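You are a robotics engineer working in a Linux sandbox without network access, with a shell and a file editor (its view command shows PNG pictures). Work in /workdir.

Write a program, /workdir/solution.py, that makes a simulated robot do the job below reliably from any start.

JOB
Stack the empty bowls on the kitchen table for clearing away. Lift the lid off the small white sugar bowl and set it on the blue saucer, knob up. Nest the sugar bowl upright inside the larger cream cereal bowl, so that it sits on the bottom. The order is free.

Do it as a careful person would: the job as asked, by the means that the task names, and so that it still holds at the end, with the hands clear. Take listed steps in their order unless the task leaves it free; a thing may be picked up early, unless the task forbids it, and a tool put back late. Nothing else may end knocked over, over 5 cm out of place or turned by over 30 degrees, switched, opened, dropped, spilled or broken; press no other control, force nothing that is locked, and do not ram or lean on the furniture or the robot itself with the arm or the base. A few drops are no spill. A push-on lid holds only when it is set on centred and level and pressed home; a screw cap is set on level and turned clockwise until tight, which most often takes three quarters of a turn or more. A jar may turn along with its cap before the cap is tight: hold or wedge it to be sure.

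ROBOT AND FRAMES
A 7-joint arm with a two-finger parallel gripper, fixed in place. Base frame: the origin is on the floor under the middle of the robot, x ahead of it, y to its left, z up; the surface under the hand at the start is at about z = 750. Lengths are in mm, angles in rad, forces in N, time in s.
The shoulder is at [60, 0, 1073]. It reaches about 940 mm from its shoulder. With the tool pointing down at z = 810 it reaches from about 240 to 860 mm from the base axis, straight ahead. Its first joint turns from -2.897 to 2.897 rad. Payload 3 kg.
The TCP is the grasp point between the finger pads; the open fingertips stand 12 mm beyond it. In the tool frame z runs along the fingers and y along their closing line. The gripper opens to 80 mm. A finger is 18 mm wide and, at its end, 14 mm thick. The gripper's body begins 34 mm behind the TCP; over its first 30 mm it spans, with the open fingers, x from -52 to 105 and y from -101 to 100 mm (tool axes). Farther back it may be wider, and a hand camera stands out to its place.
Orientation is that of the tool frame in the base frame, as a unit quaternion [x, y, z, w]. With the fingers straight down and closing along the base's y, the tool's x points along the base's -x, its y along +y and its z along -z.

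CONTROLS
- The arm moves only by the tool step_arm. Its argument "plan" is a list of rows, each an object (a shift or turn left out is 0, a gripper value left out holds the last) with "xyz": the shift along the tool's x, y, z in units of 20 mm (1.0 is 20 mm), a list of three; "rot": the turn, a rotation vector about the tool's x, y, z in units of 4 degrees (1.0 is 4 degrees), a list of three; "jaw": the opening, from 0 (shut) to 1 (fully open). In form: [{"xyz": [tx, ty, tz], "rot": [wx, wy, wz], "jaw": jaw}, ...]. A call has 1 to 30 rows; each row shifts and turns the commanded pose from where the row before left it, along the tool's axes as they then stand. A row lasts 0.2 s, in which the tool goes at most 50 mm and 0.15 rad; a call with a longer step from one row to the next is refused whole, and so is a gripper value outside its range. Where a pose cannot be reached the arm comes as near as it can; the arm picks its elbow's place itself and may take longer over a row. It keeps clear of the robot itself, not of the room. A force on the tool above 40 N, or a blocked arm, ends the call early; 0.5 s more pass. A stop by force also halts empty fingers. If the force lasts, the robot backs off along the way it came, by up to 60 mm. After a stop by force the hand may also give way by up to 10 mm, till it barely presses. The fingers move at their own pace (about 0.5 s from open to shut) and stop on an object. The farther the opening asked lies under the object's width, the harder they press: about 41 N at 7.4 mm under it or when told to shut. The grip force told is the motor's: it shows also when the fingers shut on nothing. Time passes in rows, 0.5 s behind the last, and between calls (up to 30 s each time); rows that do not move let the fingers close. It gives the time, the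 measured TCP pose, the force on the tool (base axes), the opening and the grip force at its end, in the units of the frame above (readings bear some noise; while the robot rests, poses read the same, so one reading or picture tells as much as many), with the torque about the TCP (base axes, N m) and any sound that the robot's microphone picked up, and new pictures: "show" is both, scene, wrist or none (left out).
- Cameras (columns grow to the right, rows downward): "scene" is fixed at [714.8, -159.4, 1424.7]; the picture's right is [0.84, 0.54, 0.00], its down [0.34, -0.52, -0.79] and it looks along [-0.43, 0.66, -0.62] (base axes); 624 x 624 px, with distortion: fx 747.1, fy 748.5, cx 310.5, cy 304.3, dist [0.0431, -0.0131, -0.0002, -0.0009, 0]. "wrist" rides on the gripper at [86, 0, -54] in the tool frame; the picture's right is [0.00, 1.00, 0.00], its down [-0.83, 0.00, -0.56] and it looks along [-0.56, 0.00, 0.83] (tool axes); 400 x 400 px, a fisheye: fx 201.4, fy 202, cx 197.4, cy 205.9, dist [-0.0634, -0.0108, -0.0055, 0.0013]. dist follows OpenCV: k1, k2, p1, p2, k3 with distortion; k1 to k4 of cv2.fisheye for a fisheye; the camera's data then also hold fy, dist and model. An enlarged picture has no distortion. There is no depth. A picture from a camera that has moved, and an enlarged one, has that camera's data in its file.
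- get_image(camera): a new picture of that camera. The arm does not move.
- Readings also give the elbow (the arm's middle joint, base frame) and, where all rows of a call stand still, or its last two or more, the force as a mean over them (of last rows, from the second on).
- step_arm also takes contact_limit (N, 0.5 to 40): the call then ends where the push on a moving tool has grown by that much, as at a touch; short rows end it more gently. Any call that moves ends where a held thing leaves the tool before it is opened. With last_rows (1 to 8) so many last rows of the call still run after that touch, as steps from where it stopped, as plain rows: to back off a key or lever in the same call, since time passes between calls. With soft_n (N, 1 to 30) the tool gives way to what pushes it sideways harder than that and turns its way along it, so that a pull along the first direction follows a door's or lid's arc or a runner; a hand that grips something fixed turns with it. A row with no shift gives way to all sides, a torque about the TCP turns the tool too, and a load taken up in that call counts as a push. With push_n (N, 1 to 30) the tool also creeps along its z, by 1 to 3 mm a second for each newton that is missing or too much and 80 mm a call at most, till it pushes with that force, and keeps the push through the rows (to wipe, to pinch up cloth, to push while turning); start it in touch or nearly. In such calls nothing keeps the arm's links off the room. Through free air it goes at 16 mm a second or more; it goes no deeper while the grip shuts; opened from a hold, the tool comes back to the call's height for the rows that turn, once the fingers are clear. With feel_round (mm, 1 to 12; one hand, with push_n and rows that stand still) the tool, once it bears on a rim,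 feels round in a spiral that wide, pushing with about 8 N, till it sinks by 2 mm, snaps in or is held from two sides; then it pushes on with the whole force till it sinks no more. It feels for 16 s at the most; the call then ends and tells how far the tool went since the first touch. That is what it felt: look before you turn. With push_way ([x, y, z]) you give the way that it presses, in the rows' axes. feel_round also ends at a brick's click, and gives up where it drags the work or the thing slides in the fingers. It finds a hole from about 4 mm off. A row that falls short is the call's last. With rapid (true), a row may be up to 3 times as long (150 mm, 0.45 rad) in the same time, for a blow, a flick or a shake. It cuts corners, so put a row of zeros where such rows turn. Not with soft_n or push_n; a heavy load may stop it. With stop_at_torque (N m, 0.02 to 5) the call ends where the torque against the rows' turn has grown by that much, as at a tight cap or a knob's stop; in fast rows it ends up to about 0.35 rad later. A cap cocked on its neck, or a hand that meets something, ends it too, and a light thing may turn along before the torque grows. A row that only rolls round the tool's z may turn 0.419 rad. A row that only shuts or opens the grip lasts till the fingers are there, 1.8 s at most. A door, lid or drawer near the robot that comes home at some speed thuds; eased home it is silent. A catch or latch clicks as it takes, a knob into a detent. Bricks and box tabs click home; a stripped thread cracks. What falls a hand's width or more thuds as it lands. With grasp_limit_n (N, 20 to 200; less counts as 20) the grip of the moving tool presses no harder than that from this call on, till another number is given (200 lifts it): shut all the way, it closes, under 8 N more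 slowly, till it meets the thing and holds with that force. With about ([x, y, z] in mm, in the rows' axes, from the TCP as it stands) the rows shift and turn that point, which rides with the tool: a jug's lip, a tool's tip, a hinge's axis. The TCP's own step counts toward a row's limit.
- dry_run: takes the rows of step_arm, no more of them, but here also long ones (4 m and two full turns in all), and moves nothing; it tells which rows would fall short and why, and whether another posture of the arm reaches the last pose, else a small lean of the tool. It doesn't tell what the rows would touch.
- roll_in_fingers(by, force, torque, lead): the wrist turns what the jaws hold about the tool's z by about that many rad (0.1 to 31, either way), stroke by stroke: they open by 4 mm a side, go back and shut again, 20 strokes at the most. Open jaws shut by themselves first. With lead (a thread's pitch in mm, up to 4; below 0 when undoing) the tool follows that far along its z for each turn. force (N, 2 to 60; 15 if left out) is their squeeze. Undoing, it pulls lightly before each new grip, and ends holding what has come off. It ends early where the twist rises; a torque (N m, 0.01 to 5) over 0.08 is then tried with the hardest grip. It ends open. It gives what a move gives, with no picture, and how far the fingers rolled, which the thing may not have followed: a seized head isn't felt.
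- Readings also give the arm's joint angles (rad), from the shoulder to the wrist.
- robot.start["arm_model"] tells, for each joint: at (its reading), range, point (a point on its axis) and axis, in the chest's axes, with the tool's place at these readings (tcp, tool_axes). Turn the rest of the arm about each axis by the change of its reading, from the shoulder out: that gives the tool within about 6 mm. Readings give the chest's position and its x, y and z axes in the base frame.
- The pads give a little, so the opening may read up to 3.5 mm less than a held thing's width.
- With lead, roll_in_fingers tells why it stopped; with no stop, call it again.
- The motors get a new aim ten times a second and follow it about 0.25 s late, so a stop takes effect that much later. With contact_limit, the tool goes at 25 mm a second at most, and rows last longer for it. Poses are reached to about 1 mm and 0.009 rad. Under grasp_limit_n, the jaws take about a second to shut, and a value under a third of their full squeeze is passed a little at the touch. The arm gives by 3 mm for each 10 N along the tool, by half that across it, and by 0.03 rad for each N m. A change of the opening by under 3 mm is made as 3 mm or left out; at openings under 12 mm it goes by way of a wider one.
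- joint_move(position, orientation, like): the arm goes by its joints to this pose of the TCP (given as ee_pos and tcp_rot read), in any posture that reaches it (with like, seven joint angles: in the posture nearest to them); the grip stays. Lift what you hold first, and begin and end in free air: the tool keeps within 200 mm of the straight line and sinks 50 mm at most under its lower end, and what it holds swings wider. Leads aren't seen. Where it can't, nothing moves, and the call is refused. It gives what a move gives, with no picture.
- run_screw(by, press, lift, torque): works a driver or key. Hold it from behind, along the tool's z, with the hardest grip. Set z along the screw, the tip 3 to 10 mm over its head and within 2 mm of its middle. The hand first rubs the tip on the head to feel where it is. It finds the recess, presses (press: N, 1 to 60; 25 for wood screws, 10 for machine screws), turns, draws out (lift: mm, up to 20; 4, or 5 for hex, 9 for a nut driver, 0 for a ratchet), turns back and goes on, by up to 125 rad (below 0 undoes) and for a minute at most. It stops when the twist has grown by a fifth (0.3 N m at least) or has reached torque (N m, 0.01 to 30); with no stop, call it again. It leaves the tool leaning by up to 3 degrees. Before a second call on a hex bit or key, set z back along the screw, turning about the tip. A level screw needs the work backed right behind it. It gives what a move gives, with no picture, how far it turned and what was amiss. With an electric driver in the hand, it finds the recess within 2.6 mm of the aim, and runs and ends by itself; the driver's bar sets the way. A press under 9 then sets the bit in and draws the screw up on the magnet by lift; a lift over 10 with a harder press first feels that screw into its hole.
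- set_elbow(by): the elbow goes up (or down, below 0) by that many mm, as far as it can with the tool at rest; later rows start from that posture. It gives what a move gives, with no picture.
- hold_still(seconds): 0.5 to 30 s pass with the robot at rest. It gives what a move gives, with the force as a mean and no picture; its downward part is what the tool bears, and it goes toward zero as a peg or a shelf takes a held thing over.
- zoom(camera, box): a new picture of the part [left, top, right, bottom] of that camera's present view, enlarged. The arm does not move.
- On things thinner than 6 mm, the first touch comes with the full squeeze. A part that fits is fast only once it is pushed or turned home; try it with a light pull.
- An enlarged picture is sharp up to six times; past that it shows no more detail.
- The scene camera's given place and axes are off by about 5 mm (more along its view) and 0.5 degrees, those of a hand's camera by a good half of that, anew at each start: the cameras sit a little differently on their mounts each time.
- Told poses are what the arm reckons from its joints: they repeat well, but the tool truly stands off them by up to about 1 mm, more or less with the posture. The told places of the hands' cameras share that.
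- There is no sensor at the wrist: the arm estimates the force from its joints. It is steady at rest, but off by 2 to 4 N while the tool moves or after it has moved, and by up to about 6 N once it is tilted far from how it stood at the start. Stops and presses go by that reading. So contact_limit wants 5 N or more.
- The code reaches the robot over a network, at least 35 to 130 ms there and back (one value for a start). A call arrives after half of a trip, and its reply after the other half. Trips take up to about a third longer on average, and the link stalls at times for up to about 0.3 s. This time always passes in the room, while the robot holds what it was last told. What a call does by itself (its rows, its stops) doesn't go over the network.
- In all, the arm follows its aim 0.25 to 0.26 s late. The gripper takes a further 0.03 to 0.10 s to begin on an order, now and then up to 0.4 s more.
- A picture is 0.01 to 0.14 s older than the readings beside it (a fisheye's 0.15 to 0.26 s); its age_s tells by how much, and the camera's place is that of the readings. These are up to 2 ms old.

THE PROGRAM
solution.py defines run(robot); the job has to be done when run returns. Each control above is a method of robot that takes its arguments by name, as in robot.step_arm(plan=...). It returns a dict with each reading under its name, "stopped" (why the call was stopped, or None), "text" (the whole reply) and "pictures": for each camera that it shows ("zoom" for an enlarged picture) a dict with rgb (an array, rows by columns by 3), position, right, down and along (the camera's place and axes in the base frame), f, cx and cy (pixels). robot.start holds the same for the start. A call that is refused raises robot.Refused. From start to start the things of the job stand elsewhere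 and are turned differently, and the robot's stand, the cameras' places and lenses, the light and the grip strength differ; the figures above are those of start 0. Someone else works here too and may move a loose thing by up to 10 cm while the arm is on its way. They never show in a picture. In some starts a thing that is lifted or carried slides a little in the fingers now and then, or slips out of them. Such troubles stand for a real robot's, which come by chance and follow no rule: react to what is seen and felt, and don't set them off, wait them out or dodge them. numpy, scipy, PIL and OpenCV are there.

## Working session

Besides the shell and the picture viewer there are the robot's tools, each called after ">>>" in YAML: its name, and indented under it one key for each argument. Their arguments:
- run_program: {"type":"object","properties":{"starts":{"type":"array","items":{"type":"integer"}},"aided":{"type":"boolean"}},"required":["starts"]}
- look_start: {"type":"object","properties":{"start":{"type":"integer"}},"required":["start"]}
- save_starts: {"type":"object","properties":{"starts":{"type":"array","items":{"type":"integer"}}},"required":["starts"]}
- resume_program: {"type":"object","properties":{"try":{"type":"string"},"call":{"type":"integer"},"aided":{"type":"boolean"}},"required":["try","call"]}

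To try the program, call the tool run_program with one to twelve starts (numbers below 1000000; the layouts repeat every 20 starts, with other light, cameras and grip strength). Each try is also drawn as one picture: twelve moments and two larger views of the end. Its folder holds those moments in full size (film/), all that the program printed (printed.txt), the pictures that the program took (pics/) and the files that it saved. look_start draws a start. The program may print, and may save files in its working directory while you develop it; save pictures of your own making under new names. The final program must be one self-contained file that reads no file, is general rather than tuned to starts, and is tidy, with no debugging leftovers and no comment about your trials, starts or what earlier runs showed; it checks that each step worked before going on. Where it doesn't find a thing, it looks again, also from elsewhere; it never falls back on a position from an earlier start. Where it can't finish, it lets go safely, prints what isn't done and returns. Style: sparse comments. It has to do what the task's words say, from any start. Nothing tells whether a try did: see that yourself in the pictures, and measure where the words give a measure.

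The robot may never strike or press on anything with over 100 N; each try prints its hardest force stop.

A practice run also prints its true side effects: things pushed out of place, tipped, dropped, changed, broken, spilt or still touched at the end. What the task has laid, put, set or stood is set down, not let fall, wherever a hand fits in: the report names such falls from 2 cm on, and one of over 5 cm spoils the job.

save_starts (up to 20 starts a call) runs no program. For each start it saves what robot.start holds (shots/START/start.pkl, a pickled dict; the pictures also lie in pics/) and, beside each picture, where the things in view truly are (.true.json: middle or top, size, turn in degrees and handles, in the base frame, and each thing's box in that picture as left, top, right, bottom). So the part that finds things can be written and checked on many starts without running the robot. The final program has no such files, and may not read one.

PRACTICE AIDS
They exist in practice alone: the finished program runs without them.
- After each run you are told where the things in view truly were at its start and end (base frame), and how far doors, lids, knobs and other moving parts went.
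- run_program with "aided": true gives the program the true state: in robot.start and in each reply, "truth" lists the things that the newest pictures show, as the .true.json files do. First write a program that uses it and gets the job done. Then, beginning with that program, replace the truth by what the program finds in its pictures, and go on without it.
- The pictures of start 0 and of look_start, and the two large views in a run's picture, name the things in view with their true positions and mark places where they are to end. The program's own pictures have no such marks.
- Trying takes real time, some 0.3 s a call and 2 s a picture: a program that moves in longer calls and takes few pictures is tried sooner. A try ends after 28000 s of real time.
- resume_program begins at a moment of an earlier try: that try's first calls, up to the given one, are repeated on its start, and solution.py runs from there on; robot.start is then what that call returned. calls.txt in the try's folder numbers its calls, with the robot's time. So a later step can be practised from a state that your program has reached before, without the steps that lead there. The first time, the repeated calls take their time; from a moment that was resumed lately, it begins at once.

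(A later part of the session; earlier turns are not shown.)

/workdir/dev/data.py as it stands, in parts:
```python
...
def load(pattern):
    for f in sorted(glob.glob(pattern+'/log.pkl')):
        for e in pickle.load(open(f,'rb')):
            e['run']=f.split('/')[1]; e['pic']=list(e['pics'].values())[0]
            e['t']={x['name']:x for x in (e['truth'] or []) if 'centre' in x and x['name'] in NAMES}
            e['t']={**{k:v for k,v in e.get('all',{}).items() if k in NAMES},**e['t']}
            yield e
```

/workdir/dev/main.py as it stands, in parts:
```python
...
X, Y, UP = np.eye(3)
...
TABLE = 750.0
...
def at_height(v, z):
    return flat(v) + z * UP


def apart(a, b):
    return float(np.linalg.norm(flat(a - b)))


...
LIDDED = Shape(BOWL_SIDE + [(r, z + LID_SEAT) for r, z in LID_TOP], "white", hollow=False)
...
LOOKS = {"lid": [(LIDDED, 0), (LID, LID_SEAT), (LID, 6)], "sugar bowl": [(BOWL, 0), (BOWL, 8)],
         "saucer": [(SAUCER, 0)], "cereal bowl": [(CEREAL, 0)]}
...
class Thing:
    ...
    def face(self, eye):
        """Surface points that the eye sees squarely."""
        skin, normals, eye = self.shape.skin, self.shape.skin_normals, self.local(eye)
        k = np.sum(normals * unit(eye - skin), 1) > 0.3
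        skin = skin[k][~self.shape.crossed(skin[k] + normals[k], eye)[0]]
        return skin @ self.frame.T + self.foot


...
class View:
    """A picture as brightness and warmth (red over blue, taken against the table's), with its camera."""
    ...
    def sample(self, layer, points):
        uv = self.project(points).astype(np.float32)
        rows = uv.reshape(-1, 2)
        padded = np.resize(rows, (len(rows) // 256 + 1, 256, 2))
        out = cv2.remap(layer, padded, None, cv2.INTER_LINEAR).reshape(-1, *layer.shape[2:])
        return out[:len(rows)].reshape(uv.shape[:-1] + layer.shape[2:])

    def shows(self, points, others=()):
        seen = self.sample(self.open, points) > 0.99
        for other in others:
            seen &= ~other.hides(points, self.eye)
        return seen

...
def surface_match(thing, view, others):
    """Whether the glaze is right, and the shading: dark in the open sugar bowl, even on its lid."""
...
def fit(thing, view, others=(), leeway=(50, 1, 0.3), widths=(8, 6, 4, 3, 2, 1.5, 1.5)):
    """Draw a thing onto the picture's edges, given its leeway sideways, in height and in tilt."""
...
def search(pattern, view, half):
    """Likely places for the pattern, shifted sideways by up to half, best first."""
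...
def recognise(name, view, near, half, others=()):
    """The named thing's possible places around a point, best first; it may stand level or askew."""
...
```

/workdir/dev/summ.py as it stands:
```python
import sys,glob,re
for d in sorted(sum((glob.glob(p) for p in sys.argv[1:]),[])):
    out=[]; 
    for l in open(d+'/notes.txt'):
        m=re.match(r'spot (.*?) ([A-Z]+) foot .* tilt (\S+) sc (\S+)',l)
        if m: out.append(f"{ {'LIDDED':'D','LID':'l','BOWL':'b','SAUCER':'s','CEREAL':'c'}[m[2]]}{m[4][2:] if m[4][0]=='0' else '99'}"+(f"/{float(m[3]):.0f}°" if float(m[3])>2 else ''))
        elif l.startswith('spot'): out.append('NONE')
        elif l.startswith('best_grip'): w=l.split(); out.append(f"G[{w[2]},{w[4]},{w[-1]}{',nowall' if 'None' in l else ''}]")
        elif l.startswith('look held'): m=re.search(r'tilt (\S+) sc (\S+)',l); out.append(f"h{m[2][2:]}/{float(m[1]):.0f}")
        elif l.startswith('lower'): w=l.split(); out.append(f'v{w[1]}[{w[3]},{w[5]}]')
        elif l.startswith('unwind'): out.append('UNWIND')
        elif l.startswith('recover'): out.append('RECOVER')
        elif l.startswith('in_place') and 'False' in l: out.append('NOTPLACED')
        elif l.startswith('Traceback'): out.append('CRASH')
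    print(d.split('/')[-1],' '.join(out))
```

```bash
cd /workdir && python3 dev/summ.py 'runs/011*'; grep -n -A60 'jaw (0,) w [0-9]\.' runs/011_start68/notes.txt | cut -c1-200 | head -70
```

```text
011_start60 s99 s99 D91 l90 G[0,0,0.0] D93 h93/0 h92/1 s98 h95/0 v0.1[2,1] s99 l92 c98 c95 b97 G[3,9,3.3] b93 h89/1 h92/5 c95 h93/3 v0.2[5,12] c91 b89 s99 l88
011_start64 s99 s99 D90 l88 G[0,0,0.0] l90 h95/1 h96/0 s99 h98/0 v-0.2[3,1] s99 l90 c99 c99 b95 G[13,10,4.9] b94 h94/2 h91/2 c96 h91/1 v-0.3[3,10] c97 b99 s99 l92
011_start65 s99 s99 D84 D91 G[0,3,1.0] l94 h94/1 h92/1 s98 h95/0 v0.5[4,2] s99 l91 c99 c99 b95 G[3,9,3.5] b93 RECOVER c99 b95 G[3,9,3.8] b93 h95/17 v0.8[2,10] RECOVER c99 b97 G[3,9,3.5] b93 G[12,10,5.1] b97 h92/1 h90/6 c99 h88/2 v0.5[4,15] c97 b99 s99 l92
011_start66 s93 s95 D87 l86 G[0,0,0.0] l90 h93/1 h92/1 s94 h95/1 v1.0[5,1] s95 l94 c97 c99 b94 G[3,9,3.3] b90 h91/2 h90/2 c98 h90/0 v-2.2[2,11] c91 b99 s95 l92
011_start67 s99 s99 D90 l91 G[0,9,3.0] l93 h93/1 h93/1 s94 h91/0 v1.1[1,7] s99 l93 c99 c99 b96 G[4,13,4.6] b93 h80/2 h86/3 c95 h87/1 v1.6[78,13] c98 b98 s99 l93
011_start68 s99 s99 l70/15° l64/7° NONE l72 NONE l63 NONE l91 D93 G[0,0,0.0] l94 h95/1 h89/0 s94 h96/0 v-0.5[2,2] s98 l94 c98 c98 b95 G[3,9,3.3] b94 h90/0 RECOVER c96 b94 b95 G[4,9,3.3] b92 h86/2 h95/1 c92 h98/0 v-0.0[2,11] c95 b99 s99 l94
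011_start70 s99 s99 D90 D91 G[0,3,1.0] D91 h92/0 h89/0 s98 h94/1 v-0.4[4,2] s99 l93 c97 c97 b96 G[3,9,3.5] b91 h93/1 h94/0 c97 h95/1 v-0.6[0,8] c95 b99 s99 l94
011_start71 s99 s99 D87 l89 G[0,0,0.0] D90 h96/0 h93/1 s98 h94/0 v-0.3[3,1] s99 l97 c97 c98 b97 G[2,11,3.8] b97 G[13,11,4.9] b96 h95/2 h93/0 c97 h90/0 v0.5[1,12] c93 b99 s99 l96
011_start73 s99 s99 l93 D84 G[0,18,6.0] D88 h89/1 h84/1 s99 h90/1 v0.5[5,19] s99 l95 c98 c94 b93 G[6,20,9.1] b93 h83/1 h78/1 c95 h79/0 v-1.2[2,19] c89 b99 s99 l93
011_start75 s99 s99 D91 D89 G[0,3,1.0] l95 h94/1 h93/1 s99 h96/0 v-0.3[5,3] s99 l86 c99 c99 b97 G[3,9,3.5] b93 h91/2 h83/0 c97 h89/1 v-0.5[1,11] c98 b98 s99 l91
011_start78 s99 s99 l94 l90 G[0,0,0.0] l95 h94/0 h93/0 s99 h95/1 v0.2[1,1] s99 l88 c99 c99 b96 G[13,9,5.0] b94 h92/2 h88/0 c98 h90/0 v-0.6[3,11] c98 b99 s99 l90
011_start79 s99 s99 D92 D84 G[0,18,6.0] D89 h92/0 h88/2 s99 h88/1 v0.1[2,17] s99 l94 c99 c99 b95 G[10,20,9.5] b92 h91/1 h80/0 c96 h85/0 v0.9[75,21] UNWIND c99 b98 s99 l94
81:jaw (0,) w 5.9 f 38.6 F [-1.3, 2.1, 0.8]
82-follow [756. 243. 853.] twist 3 lean 9 err [0.3 0.1 0.1] w 5.9 F [0.1, 0.3, -2.8] t 114.1 
83-look #24 () mounts 5 [-2.4  0.6  3.2]
84-look held BOWL foot [743.  278.  797.9] tilt 0.5 sc 0.90 rel [-1.5 45.3 48.9]
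85-follow [511. -61. 902.] twist 2 lean 9 err [115.5 225.3  -0.5] w 0.0 F [0.7, 1.3, -0.2] t 116.9 stopped in row 8: the held thing left the tool; the commanded pose is 
86-jaw (11.0,) w 10.9 f 0.1 F [1.0, 1.3, -0.1]
87-follow [625. 170. 931.] twist 2 lean 9 err [-0.1 -0.4 -0.2] w 10.9 F [-0.2, 0.2, -0.5] t 119.2 
88-recover done
89-follow [469. -22. 930.] twist 0 lean 0 err [-0.6  0.8  0. ] w 79.8 F [0.8, 0.5, 1.5] t 121.2 
90-look #25 () mounts 5 [-2.4  0.6  3.2]
91-spot cereal bowl CEREAL foot [517.6 -23.3 749.5] tilt 0.1 sc 0.96
92-follow [551. 176. 930.] twist 0 lean 0 err [ 1.  -2.2 -0.5] w 79.8 F [-0.4, 2.0, 0.9] t 124.2 
93-look #26 () mounts 5 [-2.4  0.6  3.2]
94-spot sugar bowl BOWL foot [640.3 214.8 749.9] tilt 0.1 sc 0.94
95-follow [575. 191. 930.] twist 0 lean 0 err [0.4 0.7 0. ] w 79.8 F [1.0, 2.1, 0.3] t 127.0 
96-look #27 () mounts 5 [-2.4  0.6  3.2]
97-spot sugar bowl BOWL foot [639.8 215.5 750.1] tilt 0.1 sc 0.95
98-best_grip twist 4 lean 9 wall (array([1., 0., 0.]), np.float64(870.4000017314618)) strain 3.3
99-follow [650. 187. 859.] twist 3 lean 9 err [-0.2  1.5  0.1] w 27.7 F [0.7, 0.4, 1.9] t 132.1 
100-look #28 () mounts 5 [-2.4  0.6  3.2]
101-spot sugar bowl BOWL foot [640.2 216.3 749.6] tilt 0.0 sc 0.92
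102-follow [654. 180. 805.] twist 4 lean 9 err [-0.2 -0.5  0.3] w 27.7 F [0.1, 1.3, 1.0] t 136.3 
103-look #29 () mounts 5 [-2.4  0.6  3.2]
104:jaw (0,) w 5.9 f 39.4 F [0.2, 0.8, 1.2]
105-follow [653. 180. 853.] twist 4 lean 9 err [-0.6  0.2  0.1] w 5.7 F [-0.2, 0.2, -1.6] t 138.9 
106-look #30 () mounts 5 [-2.4  0.6  3.2]
107-look held BOWL foot [638.8 214.3 798.1] tilt 1.9 sc 0.86 rel [ 0.7 45.6 48.7]
108-follow [511. -59. 902.] twist 2 lean 10 err [-0.   0.2 -0.7] w 5.7 F [-0.4, 1.4, -1.9] t 143.2 
109-look #31 () mounts 5 [-2.4  0.6  3.2]
110-look held BOWL foot [517.4 -21.8 845.6] tilt 1.4 sc 0.95 rel [ 1.3 46.8 48.1]
111-spot cereal bowl CEREAL foot [521.1 -22.7 749.9] tilt 0.0 sc 0.92
112-follow [515. -59. 842.] twist 2 lean 11 err [ 0.4 -0.6 -0.4] w 5.7 F [0.1, 1.9, -1.3] t 146.0 
113-look #32 () mounts 5 [-2.4  0.6  3.2]
114-look held BOWL foot [521.8 -23.1 786.5] tilt 0.1 sc 0.98 rel [ 1.  46.6 47.4]
115-follow [515. -59. 842.] twist 2 lean 11 err [-0.1  0.9  0.7] w 5.7 F [-0.2, 1.8, -1.6] t 147.3 
116-follow [515. -59. 797.] twist 2 lean 11 err [ 0.5 -0.1 16.1] w 5.7 F [-0.6, 1.8, -1.2] t 150.2 stopped in row 12: the force on the tool changed by as much as was ask
117-lower -0.0 twist 2 lean 11 [0.654, 0.367, -0.682, 2.529, 0.098, 0.337, 0.082]
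118-jaw (16.7,) w 16.8 f 0.1 F [0.3, 0.6, 0.8]
119-follow [515. -52. 880.] twist 3 lean 11 err [-0.4 -1.2 -0.8] w 16.8 F [-0.7, 1.9, 0.0] t 153.2 
120-follow [470. -20. 930.] twist 0 lean 0 err [0.7 1.  0.9] w 79.8 F [0.4, 1.2, 0.2] t 154.3 
121-look #33 () mounts 5 [-2.4  0.6  3.2]
122-spot cereal bowl CEREAL foot [517.4 -24.  749.3] tilt 0.1 sc 0.95
123-spot sugar bowl BOWL foot [520.5 -23.4 758.2] tilt 0.0 sc 0.99
124-in_place sugar bowl True
125-follow [432. 172. 930.] twist 0 lean 0 err [-0.1 -0.4  1. ] w 79.8 F [0.6, 1.2, 0.2] t 158.0 
126-look #34 () mounts 5 [-2.4  0.6  3.2]
127-spot saucer SAUCER foot [429.7 171.7 749.8] tilt 0.0 sc 0.99
128-spot lid LID foot [428.8 171.1 756.1] tilt 0.0 sc 0.94
129-in_place lid True
130-follow [432. 171. 991.] twist 0 lean 1 err [-0.1 -0.9  0.2] w 79.8 F [0.1, 2.3, 0.1] t 160.6 
```

View /workdir/runs/011_start68/film.png

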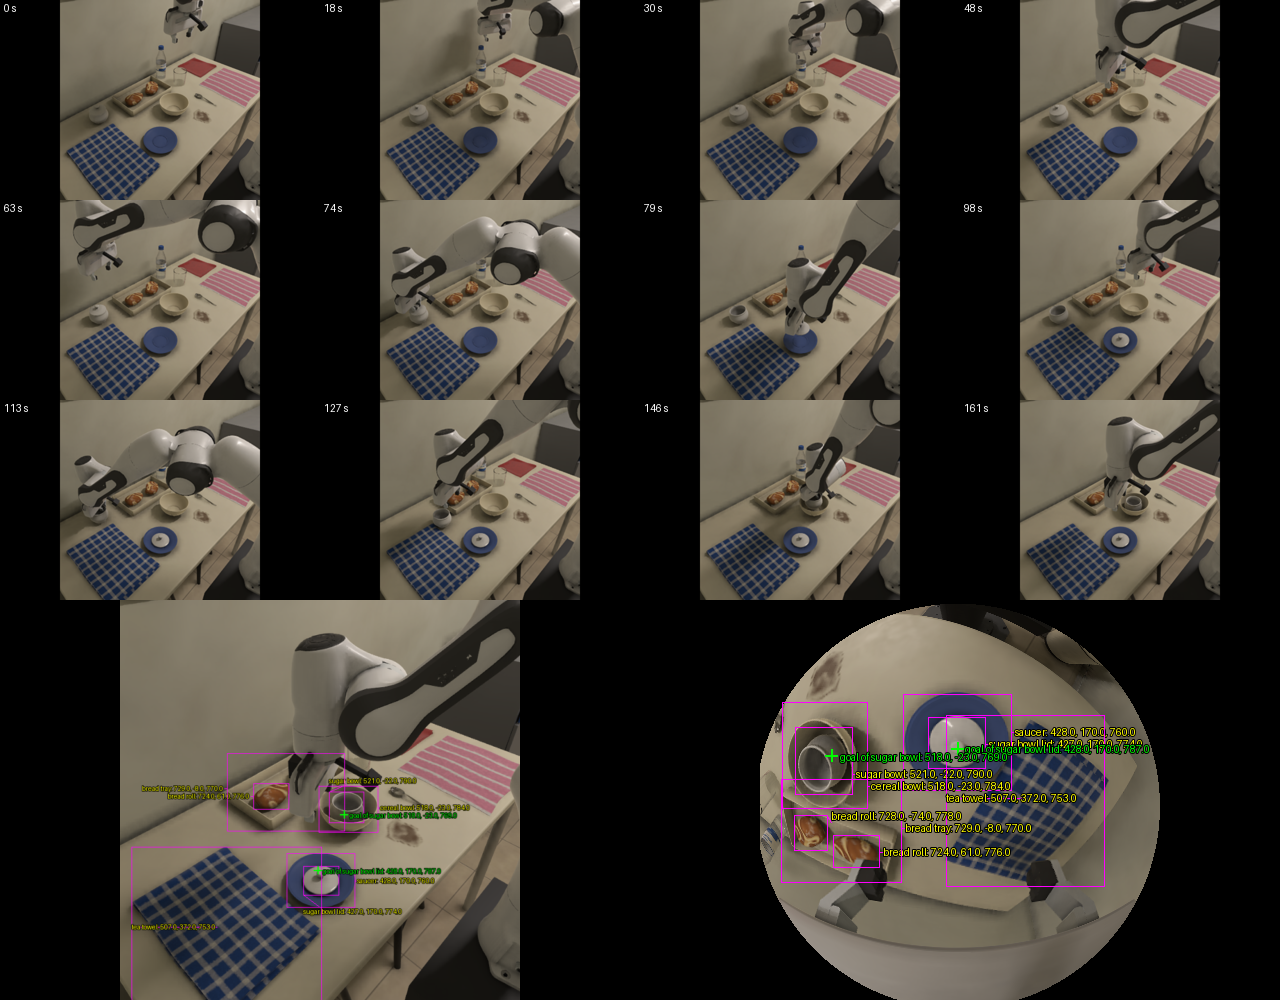

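```bash
cd /workdir && head -52 runs/011_start68/notes.txt | cut -c1-170; cat dev/rp.py; cat dev/pics.py; ls runs/011_start68/pics | head -50; ls shots | wc -l; ls dev
```

```text
follow [ 430.  176. 1010.] twist 0 lean 0 err [-0.5  0.3 -0.4] w 80.0 F [1.0, 0.2, -0.5] t 4.5 
look #0 () mounts 1 [-2.   0.2  3. ]
spot saucer SAUCER foot [429.4 171.  749.3] tilt 0.0 sc 1.00
follow [432. 172. 930.] twist 0 lean 0 err [ 0.4 -0.5  0.2] w 80.0 F [0.0, 0.2, 0.5] t 6.0 
look #1 () mounts 2 [-1.6  0.   3. ]
spot saucer SAUCER foot [429.4 170.9 749.5] tilt 0.0 sc 0.99
follow [ 754. -283. 1010.] twist 0 lean 0 err [0.6 0.8 0. ] w 80.0 F [0.9, 0.9, 0.6] t 18.4 
look #2 () mounts 3 [-2.4  0.6  2.6]
spot lid LID foot [ 841.6 -211.4  788.5] tilt 14.6 sc 0.70
follow [ 774. -193.  930.] twist 0 lean 0 err [-0.8 -1.7  0.9] w 80.0 F [-0.1, 1.7, -0.3] t 21.9 
look #3 () mounts 4 [-2.2  0.2  3. ]
spot lid LID foot [ 820.3 -231.2  783. ] tilt 6.6 sc 0.64
follow [ 753. -211.  930.] twist 0 lean 0 err [ 0.2  0.3 -0.2] w 80.0 F [0.8, 1.6, 1.3] t 24.3 
look #4 () mounts 5 [-2.4  0.6  3.2]
spot lid None
follow [ 777. -221. 1010.] twist 0 lean 0 err [ 0.5  0.5 -0.9] w 80.0 F [0.8, 1.0, 1.0] t 27.9 
look #5 () mounts 5 [-2.4  0.6  3.2]
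spot lid LID foot [ 821.5 -226.4  756.1] tilt 0.0 sc 0.72
follow [ 754. -206.  930.] twist 0 lean 0 err [-0.5  0.4  0.3] w 80.0 F [0.3, 0.7, 0.8] t 30.3 
look #6 () mounts 5 [-2.4  0.6  3.2]
spot lid None
follow [1.00e+00 4.06e+02 1.01e+03] twist 0 lean 0 err [-2.3 -3.2  2.4] w 80.0 F [1.3, 1.6, 0.3] t 38.4 
follow [1.00e+00 4.06e+02 1.01e+03] twist 0 lean 0 err [ 0.   0.  -0.1] w 80.0 F [0.1, 1.9, 0.9] t 39.2 
look #7 () mounts 5 [-2.4  0.6  3.2]
spot lid LID foot [-16.7 205.6 808. ] tilt 0.0 sc 0.63
follow [-83. 384. 930.] twist 0 lean 0 err [-0.6  0.4 -0.1] w 80.0 F [1.3, 1.6, -0.3] t 42.1 
look #8 () mounts 5 [-2.4  0.6  3.2]
spot lid None
follow [ 450.  181. 1090.] twist 0 lean 1 err [ 1.1  2.3 -2.4] w 80.0 F [0.2, 0.6, -0.3] t 47.8 
follow [ 450.  181. 1090.] twist 0 lean 0 err [ 0.6 -0.6 -0.7] w 80.0 F [0.9, 1.2, 0.7] t 49.3 
look #9 () mounts 5 [-2.4  0.6  3.2]
look #10 ('scene',) mounts 5 [-2.4  0.6  3.2]
follow [ 721.  228. 1010.] twist 1 lean 0 err [-0.3  0.1  2.1] w 80.0 F [0.1, 0.1, 1.6] t 62.7 
look #11 () mounts 5 [-2.4  0.6  3.2]
spot lid LID foot [746.  279.6 807.8] tilt 0.0 sc 0.91
follow [681. 253. 930.] twist 1 lean 0 err [ 0.5  0.8 -1. ] w 80.0 F [-0.5, 0.3, 0.4] t 65.4 
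look #12 () mounts 5 [-2.4  0.6  3.2]
spot lid LIDDED foot [742.8 279.  749.9] tilt 0.1 sc 0.93
best_grip twist 0 lean 0 wall (array([1., 0., 0.]), np.float64(868.8266993256341)) strain 0.0
follow [743. 279. 884.] twist 0 lean 0 err [-0.4  0.4  0.3] w 48.1 F [-0.6, 0.8, 0.5] t 68.6 
look #13 () mounts 5 [-2.4  0.6  3.2]
spot lid LID foot [743.2 279.9 807.6] tilt 0.0 sc 0.94
follow [743. 280. 839.] twist 0 lean 0 err [-0.2 -0.8 -0.9] w 48.1 F [-0.5, 1.4, 2.5] t 72.6 
look #14 () mounts 5 [-2.4  0.6  3.2]
jaw (0,) w 18.7 f 38.4 F [-0.1, 1.4, 3.7]
follow [743. 279. 869.] twist 0 lean 0 err [-0.3  0.3 -1.6] w 18.7 F [-0.5, 0.8, -0.9] t 74.8 
look #15 () mounts 5 [-2.4  0.6  3.2]
look held LID foot [742.1 279.4 834.7] tilt 1.0 sc 0.95 rel [ 0.5 -0.  32.9]
follow [431. 171. 865.] twist 3 lean 1 err [ 0.8 -0.6 -1. ] w 18.7 F [0.5, 1.4, -0.8] t 79.2 
look #16 () mounts 5 [-2.4  0.6  3.2]
look held LID foot [429.9 170.4 831.6] tilt 0.5 sc 0.89 rel [ 0.8  0.4 32.3]
spot saucer SAUCER foot [427.7 169.6 750.1] tilt 0.0 sc 0.94
import sys,pickle,numpy as np,cv2; sys.path.insert(0,'/workdir/dev')
from main import *
def getview(d,i):
    K=pickle.load(open(f'/workdir/runs/{d}/keep.pkl','rb')); k=K[i]
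    pic=list(k['reading']['pictures'].values())[0]
    v=View(pic,k['reading'],np.median(k['mounts'],0) if k['mounts'] else np.zeros(3)); v.rgb=pic['rgb']; return v
def draw(v,things,size=600):
    z=size/v.rgb.shape[0]; im=cv2.resize(np.ascontiguousarray(v.rgb[...,::-1]),(size,size),interpolation=cv2.INTER_CUBIC)
    for t,c in zip(things,[(0,255,0),(0,0,255),(255,0,0),(0,255,255)]):
        for u in v.project(t.contour(v.eye,3.0)[0]): cv2.circle(im,tuple(int(x) for x in (u+.5)*z),1,c,-1)
    return im
import sys,pickle,numpy as np,cv2
ims=[]; size=int(sys.argv[1]); ncol=int(sys.argv[2])
for a in sys.argv[3:]:
    d,idx=a.split(':'); K=pickle.load(open(f'runs/{d}/keep.pkl','rb'))
    for i in idx.split(','):
        p=list(K[int(i)]['reading']['pictures'].values())[0]
        im=cv2.resize(np.ascontiguousarray(p['rgb'][...,::-1]),(size,size),interpolation=cv2.INTER_CUBIC)
        cv2.putText(im,f'{d[-7:]} #{i}',(4,16),0,0.5,(0,255,255),1); ims.append(im)
while len(ims)%ncol: ims.append(np.zeros_like(ims[0]))
cv2.imwrite('/tmp/m.png',np.vstack([np.hstack(ims[i:i+ncol]) for i in range(0,len(ims),ncol)]))
000_scene.json
000_scene.png
000_wrist.json
000_wrist.png
002_wrist.json
002_wrist.png
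005_wrist.json
005_wrist.png
008_wrist.json
008_wrist.png
010_wrist.json
010_wrist.png
013_wrist.json
013_wrist.png
015_wrist.json
015_wrist.png
018_wrist.json
018_wrist.png
022_wrist.json
022_wrist.png
024_wrist.json
024_wrist.png
028_wrist.json
028_wrist.png
029_scene.json
029_scene.png
032_wrist.json
032_wrist.png
034_wrist.json
034_wrist.png
037_wrist.json
037_wrist.png
039_wrist.json
039_wrist.png
043_wrist.json
043_wrist.png
046_wrist.json
046_wrist.png
048_wrist.json
048_wrist.png
055_wrist.json
055_wrist.png
058_wrist.json
058_wrist.png
060_wrist.json
060_wrist.png
062_wrist.json
062_wrist.png
065_wrist.json
065_wrist.png
20
aided.py
base.py
build.sh
cam.py
data.py
joints.py
main.py
main_v1.py
mont.py
pics.py
rp.py
shape.py
summ.py
vision.py
wrap.py
```

>>> save_starts:
  starts: [68,1001,1002,1003,1004,1005,1006,1007,1008,1009,1010,1011,1012,1013,1014,1015,1016,1017,1018,1019]

```text
shots/68: start.pkl, pics/000_scene.true.json, pics/000_wrist.true.json
shots/1001: start.pkl, pics/000_scene.true.json, pics/000_wrist.true.json
shots/1002: start.pkl, pics/000_scene.true.json, pics/000_wrist.true.json
shots/1003: start.pkl, pics/000_scene.true.json, pics/000_wrist.true.json
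shots/1004: start.pkl, pics/000_scene.true.json, pics/000_wrist.true.json
shots/1005: start.pkl, pics/000_scene.true.json, pics/000_wrist.true.json
shots/1006: start.pkl, pics/000_scene.true.json, pics/000_wrist.true.json
shots/1007: start.pkl, pics/000_scene.true.json, pics/000_wrist.true.json
shots/1008: start.pkl, pics/000_scene.true.json, pics/000_wrist.true.json
shots/1009: start.pkl, pics/000_scene.true.json, pics/000_wrist.true.json
shots/1010: start.pkl, pics/000_scene.true.json, pics/000_wrist.true.json
shots/1011: start.pkl, pics/000_scene.true.json, pics/000_wrist.true.json
shots/1012: start.pkl, pics/000_scene.true.json, pics/000_wrist.true.json
shots/1013: start.pkl, pics/000_scene.true.json, pics/000_wrist.true.json
shots/1014: start.pkl, pics/000_scene.true.json, pics/000_wrist.true.json
shots/1015: start.pkl, pics/000_scene.true.json, pics/000_wrist.true.json
shots/1016: start.pkl, pics/000_scene.true.json, pics/000_wrist.true.json
shots/1017: start.pkl, pics/000_scene.true.json, pics/000_wrist.true.json
shots/1018: start.pkl, pics/000_scene.true.json, pics/000_wrist.true.json
shots/1019: start.pkl, pics/000_scene.true.json, pics/000_wrist.true.json
```

>>> save_starts:
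  starts: [1020,1021,1022,1023,1024,1025,1026,1027,1028,1029,1030,1031,1032,1033,1034,1035,1036,1037,1038,1039]

```text
shots/1020: start.pkl, pics/000_scene.true.json, pics/000_wrist.true.json
shots/1021: start.pkl, pics/000_scene.true.json, pics/000_wrist.true.json
shots/1022: start.pkl, pics/000_scene.true.json, pics/000_wrist.true.json
shots/1023: start.pkl, pics/000_scene.true.json, pics/000_wrist.true.json
shots/1024: start.pkl, pics/000_scene.true.json, pics/000_wrist.true.json
shots/1025: start.pkl, pics/000_scene.true.json, pics/000_wrist.true.json
shots/1026: start.pkl, pics/000_scene.true.json, pics/000_wrist.true.json
shots/1027: start.pkl, pics/000_scene.true.json, pics/000_wrist.true.json
shots/1028: start.pkl, pics/000_scene.true.json, pics/000_wrist.true.json
shots/1029: start.pkl, pics/000_scene.true.json, pics/000_wrist.true.json
shots/1030: start.pkl, pics/000_scene.true.json, pics/000_wrist.true.json
shots/1031: start.pkl, pics/000_scene.true.json, pics/000_wrist.true.json
shots/1032: start.pkl, pics/000_scene.true.json, pics/000_wrist.true.json
shots/1033: start.pkl, pics/000_scene.true.json, pics/000_wrist.true.json
shots/1034: start.pkl, pics/000_scene.true.json, pics/000_wrist.true.json
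shots/1035: start.pkl, pics/000_scene.true.json, pics/000_wrist.true.json
shots/1036: start.pkl, pics/000_scene.true.json, pics/000_wrist.true.json
shots/1037: start.pkl, pics/000_scene.true.json, pics/000_wrist.true.json
shots/1038: start.pkl, pics/000_scene.true.json, pics/000_wrist.true.json
shots/1039: start.pkl, pics/000_scene.true.json, pics/000_wrist.true.json
```

>>> save_starts:
  starts: [1040,1041,1042,1043,1044,1045,1046,1047,1048,1049,1050,1051,1052,1053,1054,1055,1056,1057,1058,1059]

```text
shots/1040: start.pkl, pics/000_scene.true.json, pics/000_wrist.true.json
shots/1041: start.pkl, pics/000_scene.true.json, pics/000_wrist.true.json
shots/1042: start.pkl, pics/000_scene.true.json, pics/000_wrist.true.json
shots/1043: start.pkl, pics/000_scene.true.json, pics/000_wrist.true.json
shots/1044: start.pkl, pics/000_scene.true.json, pics/000_wrist.true.json
shots/1045: start.pkl, pics/000_scene.true.json, pics/000_wrist.true.json
shots/1046: start.pkl, pics/000_scene.true.json, pics/000_wrist.true.json
shots/1047: start.pkl, pics/000_scene.true.json, pics/000_wrist.true.json
shots/1048: start.pkl, pics/000_scene.true.json, pics/000_wrist.true.json
shots/1049: start.pkl, pics/000_scene.true.json, pics/000_wrist.true.json
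shots/1050: start.pkl, pics/000_scene.true.json, pics/000_wrist.true.json
shots/1051: start.pkl, pics/000_scene.true.json, pics/000_wrist.true.json
shots/1052: start.pkl, pics/000_scene.true.json, pics/000_wrist.true.json
shots/1053: start.pkl, pics/000_scene.true.json, pics/000_wrist.true.json
shots/1054: start.pkl, pics/000_scene.true.json, pics/000_wrist.true.json
shots/1055: start.pkl, pics/000_scene.true.json, pics/000_wrist.true.json
shots/1056: start.pkl, pics/000_scene.true.json, pics/000_wrist.true.json
shots/1057: start.pkl, pics/000_scene.true.json, pics/000_wrist.true.json
shots/1058: start.pkl, pics/000_scene.true.json, pics/000_wrist.true.json
shots/1059: start.pkl, pics/000_scene.true.json, pics/000_wrist.true.json
```

>>> save_starts:
  starts: [1060,1061,1062,1063,1064,1065,1066,1067,1068,1069,1070,1071,1072,1073,1074,1075,1076,1077,1078,1079]

```text
shots/1060: start.pkl, pics/000_scene.true.json, pics/000_wrist.true.json
shots/1061: start.pkl, pics/000_scene.true.json, pics/000_wrist.true.json
shots/1062: start.pkl, pics/000_scene.true.json, pics/000_wrist.true.json
shots/1063: start.pkl, pics/000_scene.true.json, pics/000_wrist.true.json
shots/1064: start.pkl, pics/000_scene.true.json, pics/000_wrist.true.json
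shots/1065: start.pkl, pics/000_scene.true.json, pics/000_wrist.true.json
shots/1066: start.pkl, pics/000_scene.true.json, pics/000_wrist.true.json
shots/1067: start.pkl, pics/000_scene.true.json, pics/000_wrist.true.json
shots/1068: start.pkl, pics/000_scene.true.json, pics/000_wrist.true.json
shots/1069: start.pkl, pics/000_scene.true.json, pics/000_wrist.true.json
shots/1070: start.pkl, pics/000_scene.true.json, pics/000_wrist.true.json
shots/1071: start.pkl, pics/000_scene.true.json, pics/000_wrist.true.json
shots/1072: start.pkl, pics/000_scene.true.json, pics/000_wrist.true.json
shots/1073: start.pkl, pics/000_scene.true.json, pics/000_wrist.true.json
shots/1074: start.pkl, pics/000_scene.true.json, pics/000_wrist.true.json
shots/1075: start.pkl, pics/000_scene.true.json, pics/000_wrist.true.json
shots/1076: start.pkl, pics/000_scene.true.json, pics/000_wrist.true.json
shots/1077: start.pkl, pics/000_scene.true.json, pics/000_wrist.true.json
shots/1078: start.pkl, pics/000_scene.true.json, pics/000_wrist.true.json
shots/1079: start.pkl, pics/000_scene.true.json, pics/000_wrist.true.json
```

```bash
cd /workdir && nproc; ls shots | wc -l; ls shots/68 shots/68/pics; cat shots/68/pics/000_scene.true.json | head -c 900
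```

```text
2
100
shots/68:
pics
start.pkl

shots/68/pics:
000_scene.json
000_scene.png
000_scene.true.json
000_wrist.json
000_wrist.png
000_wrist.true.json
{"time_s": 0.0, "things": [{"name": "sugar bowl lid", "centre": [740.0, 280.0, 826.0], "size": [78.0, 78.0, 36.0], "yaw": -60.0, "tilt": 0, "foot_top_z": [808.0, 844.0], "handles": [[740.0, 280.0, 840.0]], "box": [90, 326, 144, 361]}, {"name": "saucer", "centre": [428.0, 170.0, 760.0], "size": [150.0, 148.0, 20.0], "yaw": -94.0, "tilt": 0, "foot_top_z": [750.0, 770.0], "box": [260, 395, 366, 479]}, {"name": "sugar bowl", "centre": [740.0, 280.0, 782.0], "size": [89.0, 89.0, 65.0], "yaw": -60.0, "tilt": 0, "foot_top_z": [750.0, 815.0], "box": [91, 337, 151, 387]}, {"name": "cereal bowl", "top": [518.0, -23.0, 758.0], "size": [54.0, 54.0], "yaw": 168.0}, {"name": "lid", "centre": [800.0, -220.0, 960.0], "size": [32.0, 32.0, 13.0], "yaw": -90.0, "tilt": 0, "foot_top_z": [953.0, 966.0], "box": [307, 141, 324, 154]}, {"name": "cereal bowl", "centre": [518.0, -23.0, 784.0], "size": [150.0, 148
```

```bash
cd /workdir && cat > dev/wide.py <<'E'
import sys,glob,json,pickle,time; sys.path.insert(0,'/workdir/dev')
from rp import *
def starts():
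    for d in sorted(glob.glob('/workdir/shots/*'),key=lambda d:int(d.split('/')[-1])):
        s=pickle.load(open(d+'/start.pkl','rb')); T={}
        for c in ('scene','wrist'):
            for t in json.load(open(f'{d}/pics/000_{c}.true.json'))['things']:
                if 'centre' in t: T[t['name']]=np.array(t['centre'])
        T['lid']=T['sugar bowl']
        V=[]
        for p in s['pictures'].values():
            v=View(p,s,np.zeros(3)); v.rgb=p['rgb']; V.append(v)
        yield int(d.split('/')[-1]),V,T
def nm(t): return [k for k,v in globals().items() if v is t.shape][0]
E
cat > /tmp/w1.py <<'E'
import sys; sys.path.insert(0,'/workdir/dev')
from wide import *
from multiprocessing import Pool
import cv2; cv2.setNumThreads(1)
def job(a):
    n,V,T=a; out=[]
    for name in ('lid','saucer','cereal bowl'):
        t0=time.time(); F=[recognise(name,v,400*X,800) for v in V]
        per=[max([t.score for t in f if apart(t.foot,T[name])<45] or [0]) for f in F]
        false=[max([t.score for t in f if apart(t.foot,T[name])>=45] or [0]) for f in F]
        out.append((name,per,false,time.time()-t0))
    return n,out
with Pool(2) as p:
    R=p.map(job,list(starts()))
pickle.dump(R,open('/tmp/w1.pkl','wb'))
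for n,out in R:
    for name,per,false,t in out:
        if max(per)<max(false)+0.1: print(n,name,np.round(per,2),np.round(false,2))
for i in range(3):
    print(R[0][1][i][0],np.percentile([o[i][1] for n,o in R],[0,10,50],axis=0).round(2).T,np.percentile([o[i][2] for n,o in R],[50,90,100],axis=0).round(2).T,np.mean([o[i][3] for n,o in R]))
E
OMP_NUM_THREADS=1 OPENBLAS_NUM_THREADS=1 timeout 570 python3 /tmp/w1.py
```

```text
multiprocessing.pool.RemoteTraceback: 
"""
Traceback (most recent call last):
  File "/tmp/w1.py", line 9, in job
    per=[max([t.score for t in f if apart(t.foot,T[name])<45] or [0]) for f in F]
                                                 ~^^^^^^
KeyError: 'cereal bowl'
"""

The above exception was the direct cause of the following exception:

Traceback (most recent call last):
  File "/tmp/w1.py", line 14, in <module>
    R=p.map(job,list(starts()))
KeyError: 'cereal bowl'
```

```bash
cd /workdir && sed -i "s/if 'centre' in t: T\[t\['name'\]\]=np.array(t\['centre'\])/T[t['name']]=np.array(t.get('centre') or t['top'])/" dev/wide.py && OMP_NUM_THREADS=1 OPENBLAS_NUM_THREADS=1 timeout 570 python3 /tmp/w1.py
```

```text
(no output)
```

```bash
cd /workdir && pkill -f w1.py; python3 - <<'E'
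s=open('dev/wide.py').read()
s=s.replace("def starts():","def starts(part=0,of=1,only=None):").replace("key=lambda d:int(d.split('/')[-1])):","key=lambda d:int(d.split('/')[-1]))[part::of]:\n        if only and int(d.split('/')[-1]) not in only: continue")
open('dev/wide.py','w').write(s)
E
cat dev/wide.py | head -16
cat > /tmp/w1.py <<'E'
import sys; sys.path.insert(0,'/workdir/dev')
from wide import *
cv2.setNumThreads(1)
for n,V,T in starts(int(sys.argv[1]),2):
    for name in ('lid','saucer','cereal bowl'):
        t0=time.time(); F=[recognise(name,v,400*X,800) for v in V]
        per=[max([t.score for t in f if apart(t.foot,T[name])<45] or [0]) for f in F]
        false=[max([t.score for t in f if apart(t.foot,T[name])>=45] or [0]) for f in F]
        print(n,name.split()[0],*np.round(per,2),*np.round(false,2),round(time.time()-t0,1),flush=True)
E
export OMP_NUM_THREADS=1 OPENBLAS_NUM_THREADS=1
(timeout 1500 python3 /tmp/w1.py 0 > /tmp/w1a.txt 2>&1 &) ; (timeout 1500 python3 /tmp/w1.py 1 > /tmp/w1b.txt 2>&1 &) ; sleep 60; cat /tmp/w1a.txt | head -20
```

```text
import sys,glob,json,pickle,time; sys.path.insert(0,'/workdir/dev')
from rp import *
def starts(part=0,of=1,only=None):
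    for d in sorted(glob.glob('/workdir/shots/*'),key=lambda d:int(d.split('/')[-1]))[part::of]:
        if only and int(d.split('/')[-1]) not in only: continue
        s=pickle.load(open(d+'/start.pkl','rb')); T={}
        for c in ('scene','wrist'):
            for t in json.load(open(f'{d}/pics/000_{c}.true.json'))['things']:
                T[t['name']]=np.array(t.get('centre') or t['top'])
        T['lid']=T['sugar bowl']
        V=[]
        for p in s['pictures'].values():
            v=View(p,s,np.zeros(3)); v.rgb=p['rgb']; V.append(v)
        yield int(d.split('/')[-1]),V,T
def nm(t): return [k for k,v in globals().items() if v is t.shape][0]
0 lid 0.9 0.77 0.76 0.82 7.9
0 saucer 1.0 1.0 0.52 0.68 1.6
0 cereal 1.0 0.97 0.46 0.52 4.1
2 lid 0.96 0.88 0.94 0.6 10.4
2 saucer 1.0 1.0 0.53 0.57 1.7
2 cereal 1.0 0.81 0.46 0.6 3.6
4 lid 0.92 0.74 0.93 0.62 9.2
4 saucer 1.0 1.0 0.47 0.59 1.8
4 cereal 0.96 1.0 0.55 0.57 3.9
6 lid 0.82 0.82 0.76 0.85 6.3
6 saucer 1.0 0.85 0.54 0.36 1.5
6 cereal 0.95 1.0 0.5 0.54 4.0
```

```bash
cd /workdir && pkill -f w1.py; cat > /tmp/w2.py <<'E'
import sys; sys.path.insert(0,'/workdir/dev')
from wide import *
import main
cv2.setNumThreads(1)
keep=main.distinct; C={}
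for n,V,T in starts(int(sys.argv[1]),2):
    for name in ('lid','saucer','cereal bowl'):
        L=[]
        for v in V:
            f=[]
            for shape,h in LOOKS[name]:
                for r,g in enumerate(search(Thing(shape,at_height(400*X,TABLE+h),UP),v,800)[:8 if name=='lid' else 4]):
                    t=fit(g,v); f.append((nm(t),h,r,g.score,t.foot,t.axis,t.score,surface_match(t,v,())))
            L.append(f)
        C[n,name]=L
    pickle.dump(C,open(f'/tmp/w2_{sys.argv[1]}.pkl','wb'))
E
export OMP_NUM_THREADS=1 OPENBLAS_NUM_THREADS=1
(timeout 1500 python3 /tmp/w2.py 0 > /tmp/w1a.txt 2>&1 &) ; (timeout 1500 python3 /tmp/w2.py 1 > /tmp/w1b.txt 2>&1 &) ; sleep 500; cat /tmp/w1a.txt; python3 -c "
import pickle; print(len(pickle.load(open('/tmp/w2_0.pkl','rb'))))"
```

```text
99
```

```bash
cd /workdir && sleep 280; pgrep -f w2.py; cat > /tmp/w3.py <<'E'
import sys; sys.path.insert(0,'/workdir/dev')
from wide import *
import main
cv2.setNumThreads(1)
part=int(sys.argv[1]); C=pickle.load(open(f'/tmp/w2_{part}.pkl','rb')); O={}
for n,V,T in starts(part,2):
    for name in ('lid','saucer','cereal bowl'):
        if (n,name) not in C: continue
        rows=[]
        for i,f in enumerate(C[n,name]):
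            for sh,h,r,gs,foot,axis,sc,sm in f:
                if sc*sm<0.4: continue
                t=Thing(getattr(main,sh),foot,axis); o=V[1-i]
                u=fit(t,o,leeway=(10,1,.3),widths=(8,5,3,2,1.5))
                rows.append(dict(view=i,sh=sh,h=h,r=r,foot=foot,own=sc*sm,sc=sc,shown=float(o.shows(t.face(o.eye)).mean()),other=u.score*surface_match(u,o,()),moved=apart(u.foot,t.foot),err=apart(foot,T[name])))
        O[n,name]=rows
pickle.dump(O,open(f'/tmp/w3_{part}.pkl','wb'))
E
export OMP_NUM_THREADS=1 OPENBLAS_NUM_THREADS=1
timeout 280 python3 /tmp/w3.py 0 & timeout 280 python3 /tmp/w3.py 1; wait; ls -la /tmp/w3_*
```

```text
-rw-r--r-- 1 agent agent 309002 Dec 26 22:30 /tmp/w3_0.pkl
-rw-r--r-- 1 agent agent 311474 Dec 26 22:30 /tmp/w3_1.pkl
```

```bash
cd /workdir && cat > /tmp/w4.py <<'E'
import pickle,numpy as np
O={**pickle.load(open('/tmp/w3_0.pkl','rb')),**pickle.load(open('/tmp/w3_1.pkl','rb'))}
def ev(tag,f,R=4,hs=None):
  for name in ('lid','saucer','cereal bowl'):
    M=[];bad=[]
    for (n,k),rows in sorted(O.items()):
        if k!=name: continue
        rows=[r for r in rows if r['r']<R and (hs is None or r['h'] in hs)]
        t=max([f(r) for r in rows if r['err']<45] or [0]); x=max([f(r) for r in rows if r['err']>=100] or [0]); M.append((t,x))
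        if t<x+0.05: bad.append((n,round(t,2),round(x,2)))
    M=np.array(M); print(tag,name,len(M),'true',np.percentile(M[:,0],[0,5,50]).round(2),'false',np.percentile(M[:,1],[50,95,100]).round(2),bad)
ev('own',lambda r:r['own'])
oth=lambda r:r['other'] if r['shown']>0.4 else 0.5
ev('mean',lambda r:(r['own']+oth(r))/2)
ev('geo',lambda r:np.sqrt(r['own']*oth(r)))
ev('geo8',lambda r:np.sqrt(r['own']*oth(r)),8)
for r in O[68,'lid']: print({k:(np.round(v,2) if not isinstance(v,str) else v) for k,v in r.items()}.values()) if r['err']<100 else 0
E
python3 /tmp/w4.py | sed 's/np.float64//g;s/np.int64//g'
```

```text
own lid 100 true [0.  0.8 0.9] false [0.64 0.76 0.87] [(68, 0, 0.67), (1016, 0.76, 0.76), (1021, 0.81, 0.84), (1024, 0.8, 0.87), (1044, 0.83, 0.81), (1046, 0.84, 0.81), (1048, 0, 0.42)]
own saucer 100 true [0.86 0.97 1.  ] false [0.57 0.67 0.78] []
own cereal bowl 100 true [0.7  0.93 0.99] false [0.61 0.71 0.81] []
mean lid 100 true [0.   0.66 0.8 ] false [0.55 0.62 0.69] [(68, 0, 0.58), (1048, 0, 0.26), (1073, 0.58, 0.54)]
mean saucer 100 true [0.86 0.93 1.  ] false [0.51 0.56 0.61] []
mean cereal bowl 100 true [0.49 0.75 0.96] false [0.46 0.55 0.6 ] []
geo lid 100 true [0.   0.65 0.79] false [0.55 0.61 0.66] [(68, 0, (0.58)), (1048, 0, (0.2)), (1073, (0.57), (0.54))]
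geo saucer 100 true [0.86 0.93 1.  ] false [0.5  0.55 0.59] []
geo cereal bowl 100 true [0.43 0.71 0.96] false [0.45 0.55 0.59] []
geo8 lid 100 true [0.   0.65 0.79] false [0.56 0.61 0.66] [(68, 0, (0.58)), (1048, 0, (0.42)), (1073, (0.57), (0.54))]
geo8 saucer 100 true [0.86 0.93 1.  ] false [0.5  0.55 0.59] []
geo8 cereal bowl 100 true [0.43 0.71 0.96] false [0.45 0.55 0.59] []
```

```bash
cd /workdir && cat > /tmp/w5.py <<'E'
import sys; sys.path.insert(0,'/workdir/dev')
from wide import *
rows=[]
for n,V,T in starts(only={68,1048,1073}):
    ims=[]
    for v in V:
        t=Thing(LIDDED,at_height(T['lid'],TABLE),UP); u=fit(t,v); face=u.face(v.eye)
        print(n,v.fisheye,'fit',round(u.score,2),'glaze',v.sample(v.glaze['white'],face).mean().round(2),'warmth',np.percentile(v.sample(v.tones,face)[:,1]*0.04,[10,50,90]).round(3),'surf',round(surface_match(u,v,()),2))
        ims.append(cv2.resize(np.ascontiguousarray(v.rgb[...,::-1]),(330,330)))
        ims.append(cv2.cvtColor(cv2.resize(np.clip(128+v.tones[...,1]*.04*500,0,255).astype(np.uint8),(330,330)),cv2.COLOR_GRAY2BGR))
    rows.append(np.hstack(ims))
cv2.imwrite('/tmp/m.png',np.vstack(rows))
E
python3 /tmp/w5.py
```

```text
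68 False fit 0.73 glaze 0.29 warmth [-0.059 -0.018 -0.   ] surf 0.32
68 True fit 0.67 glaze 0.17 warmth [-0.041 -0.011  0.013] surf 0.12
1048 False fit 0.73 glaze 0.19 warmth [-0.046 -0.017  0.   ] surf 0.15
1048 True fit 0.71 glaze 0.24 warmth [-0.04  -0.024 -0.001] surf 0.24
1073 False fit 0.83 glaze 0.9 warmth [-0.12  -0.106 -0.044] surf 1.0
1073 True fit 0.76 glaze 0.65 warmth [-0.1   -0.057  0.004] surf 0.75
```

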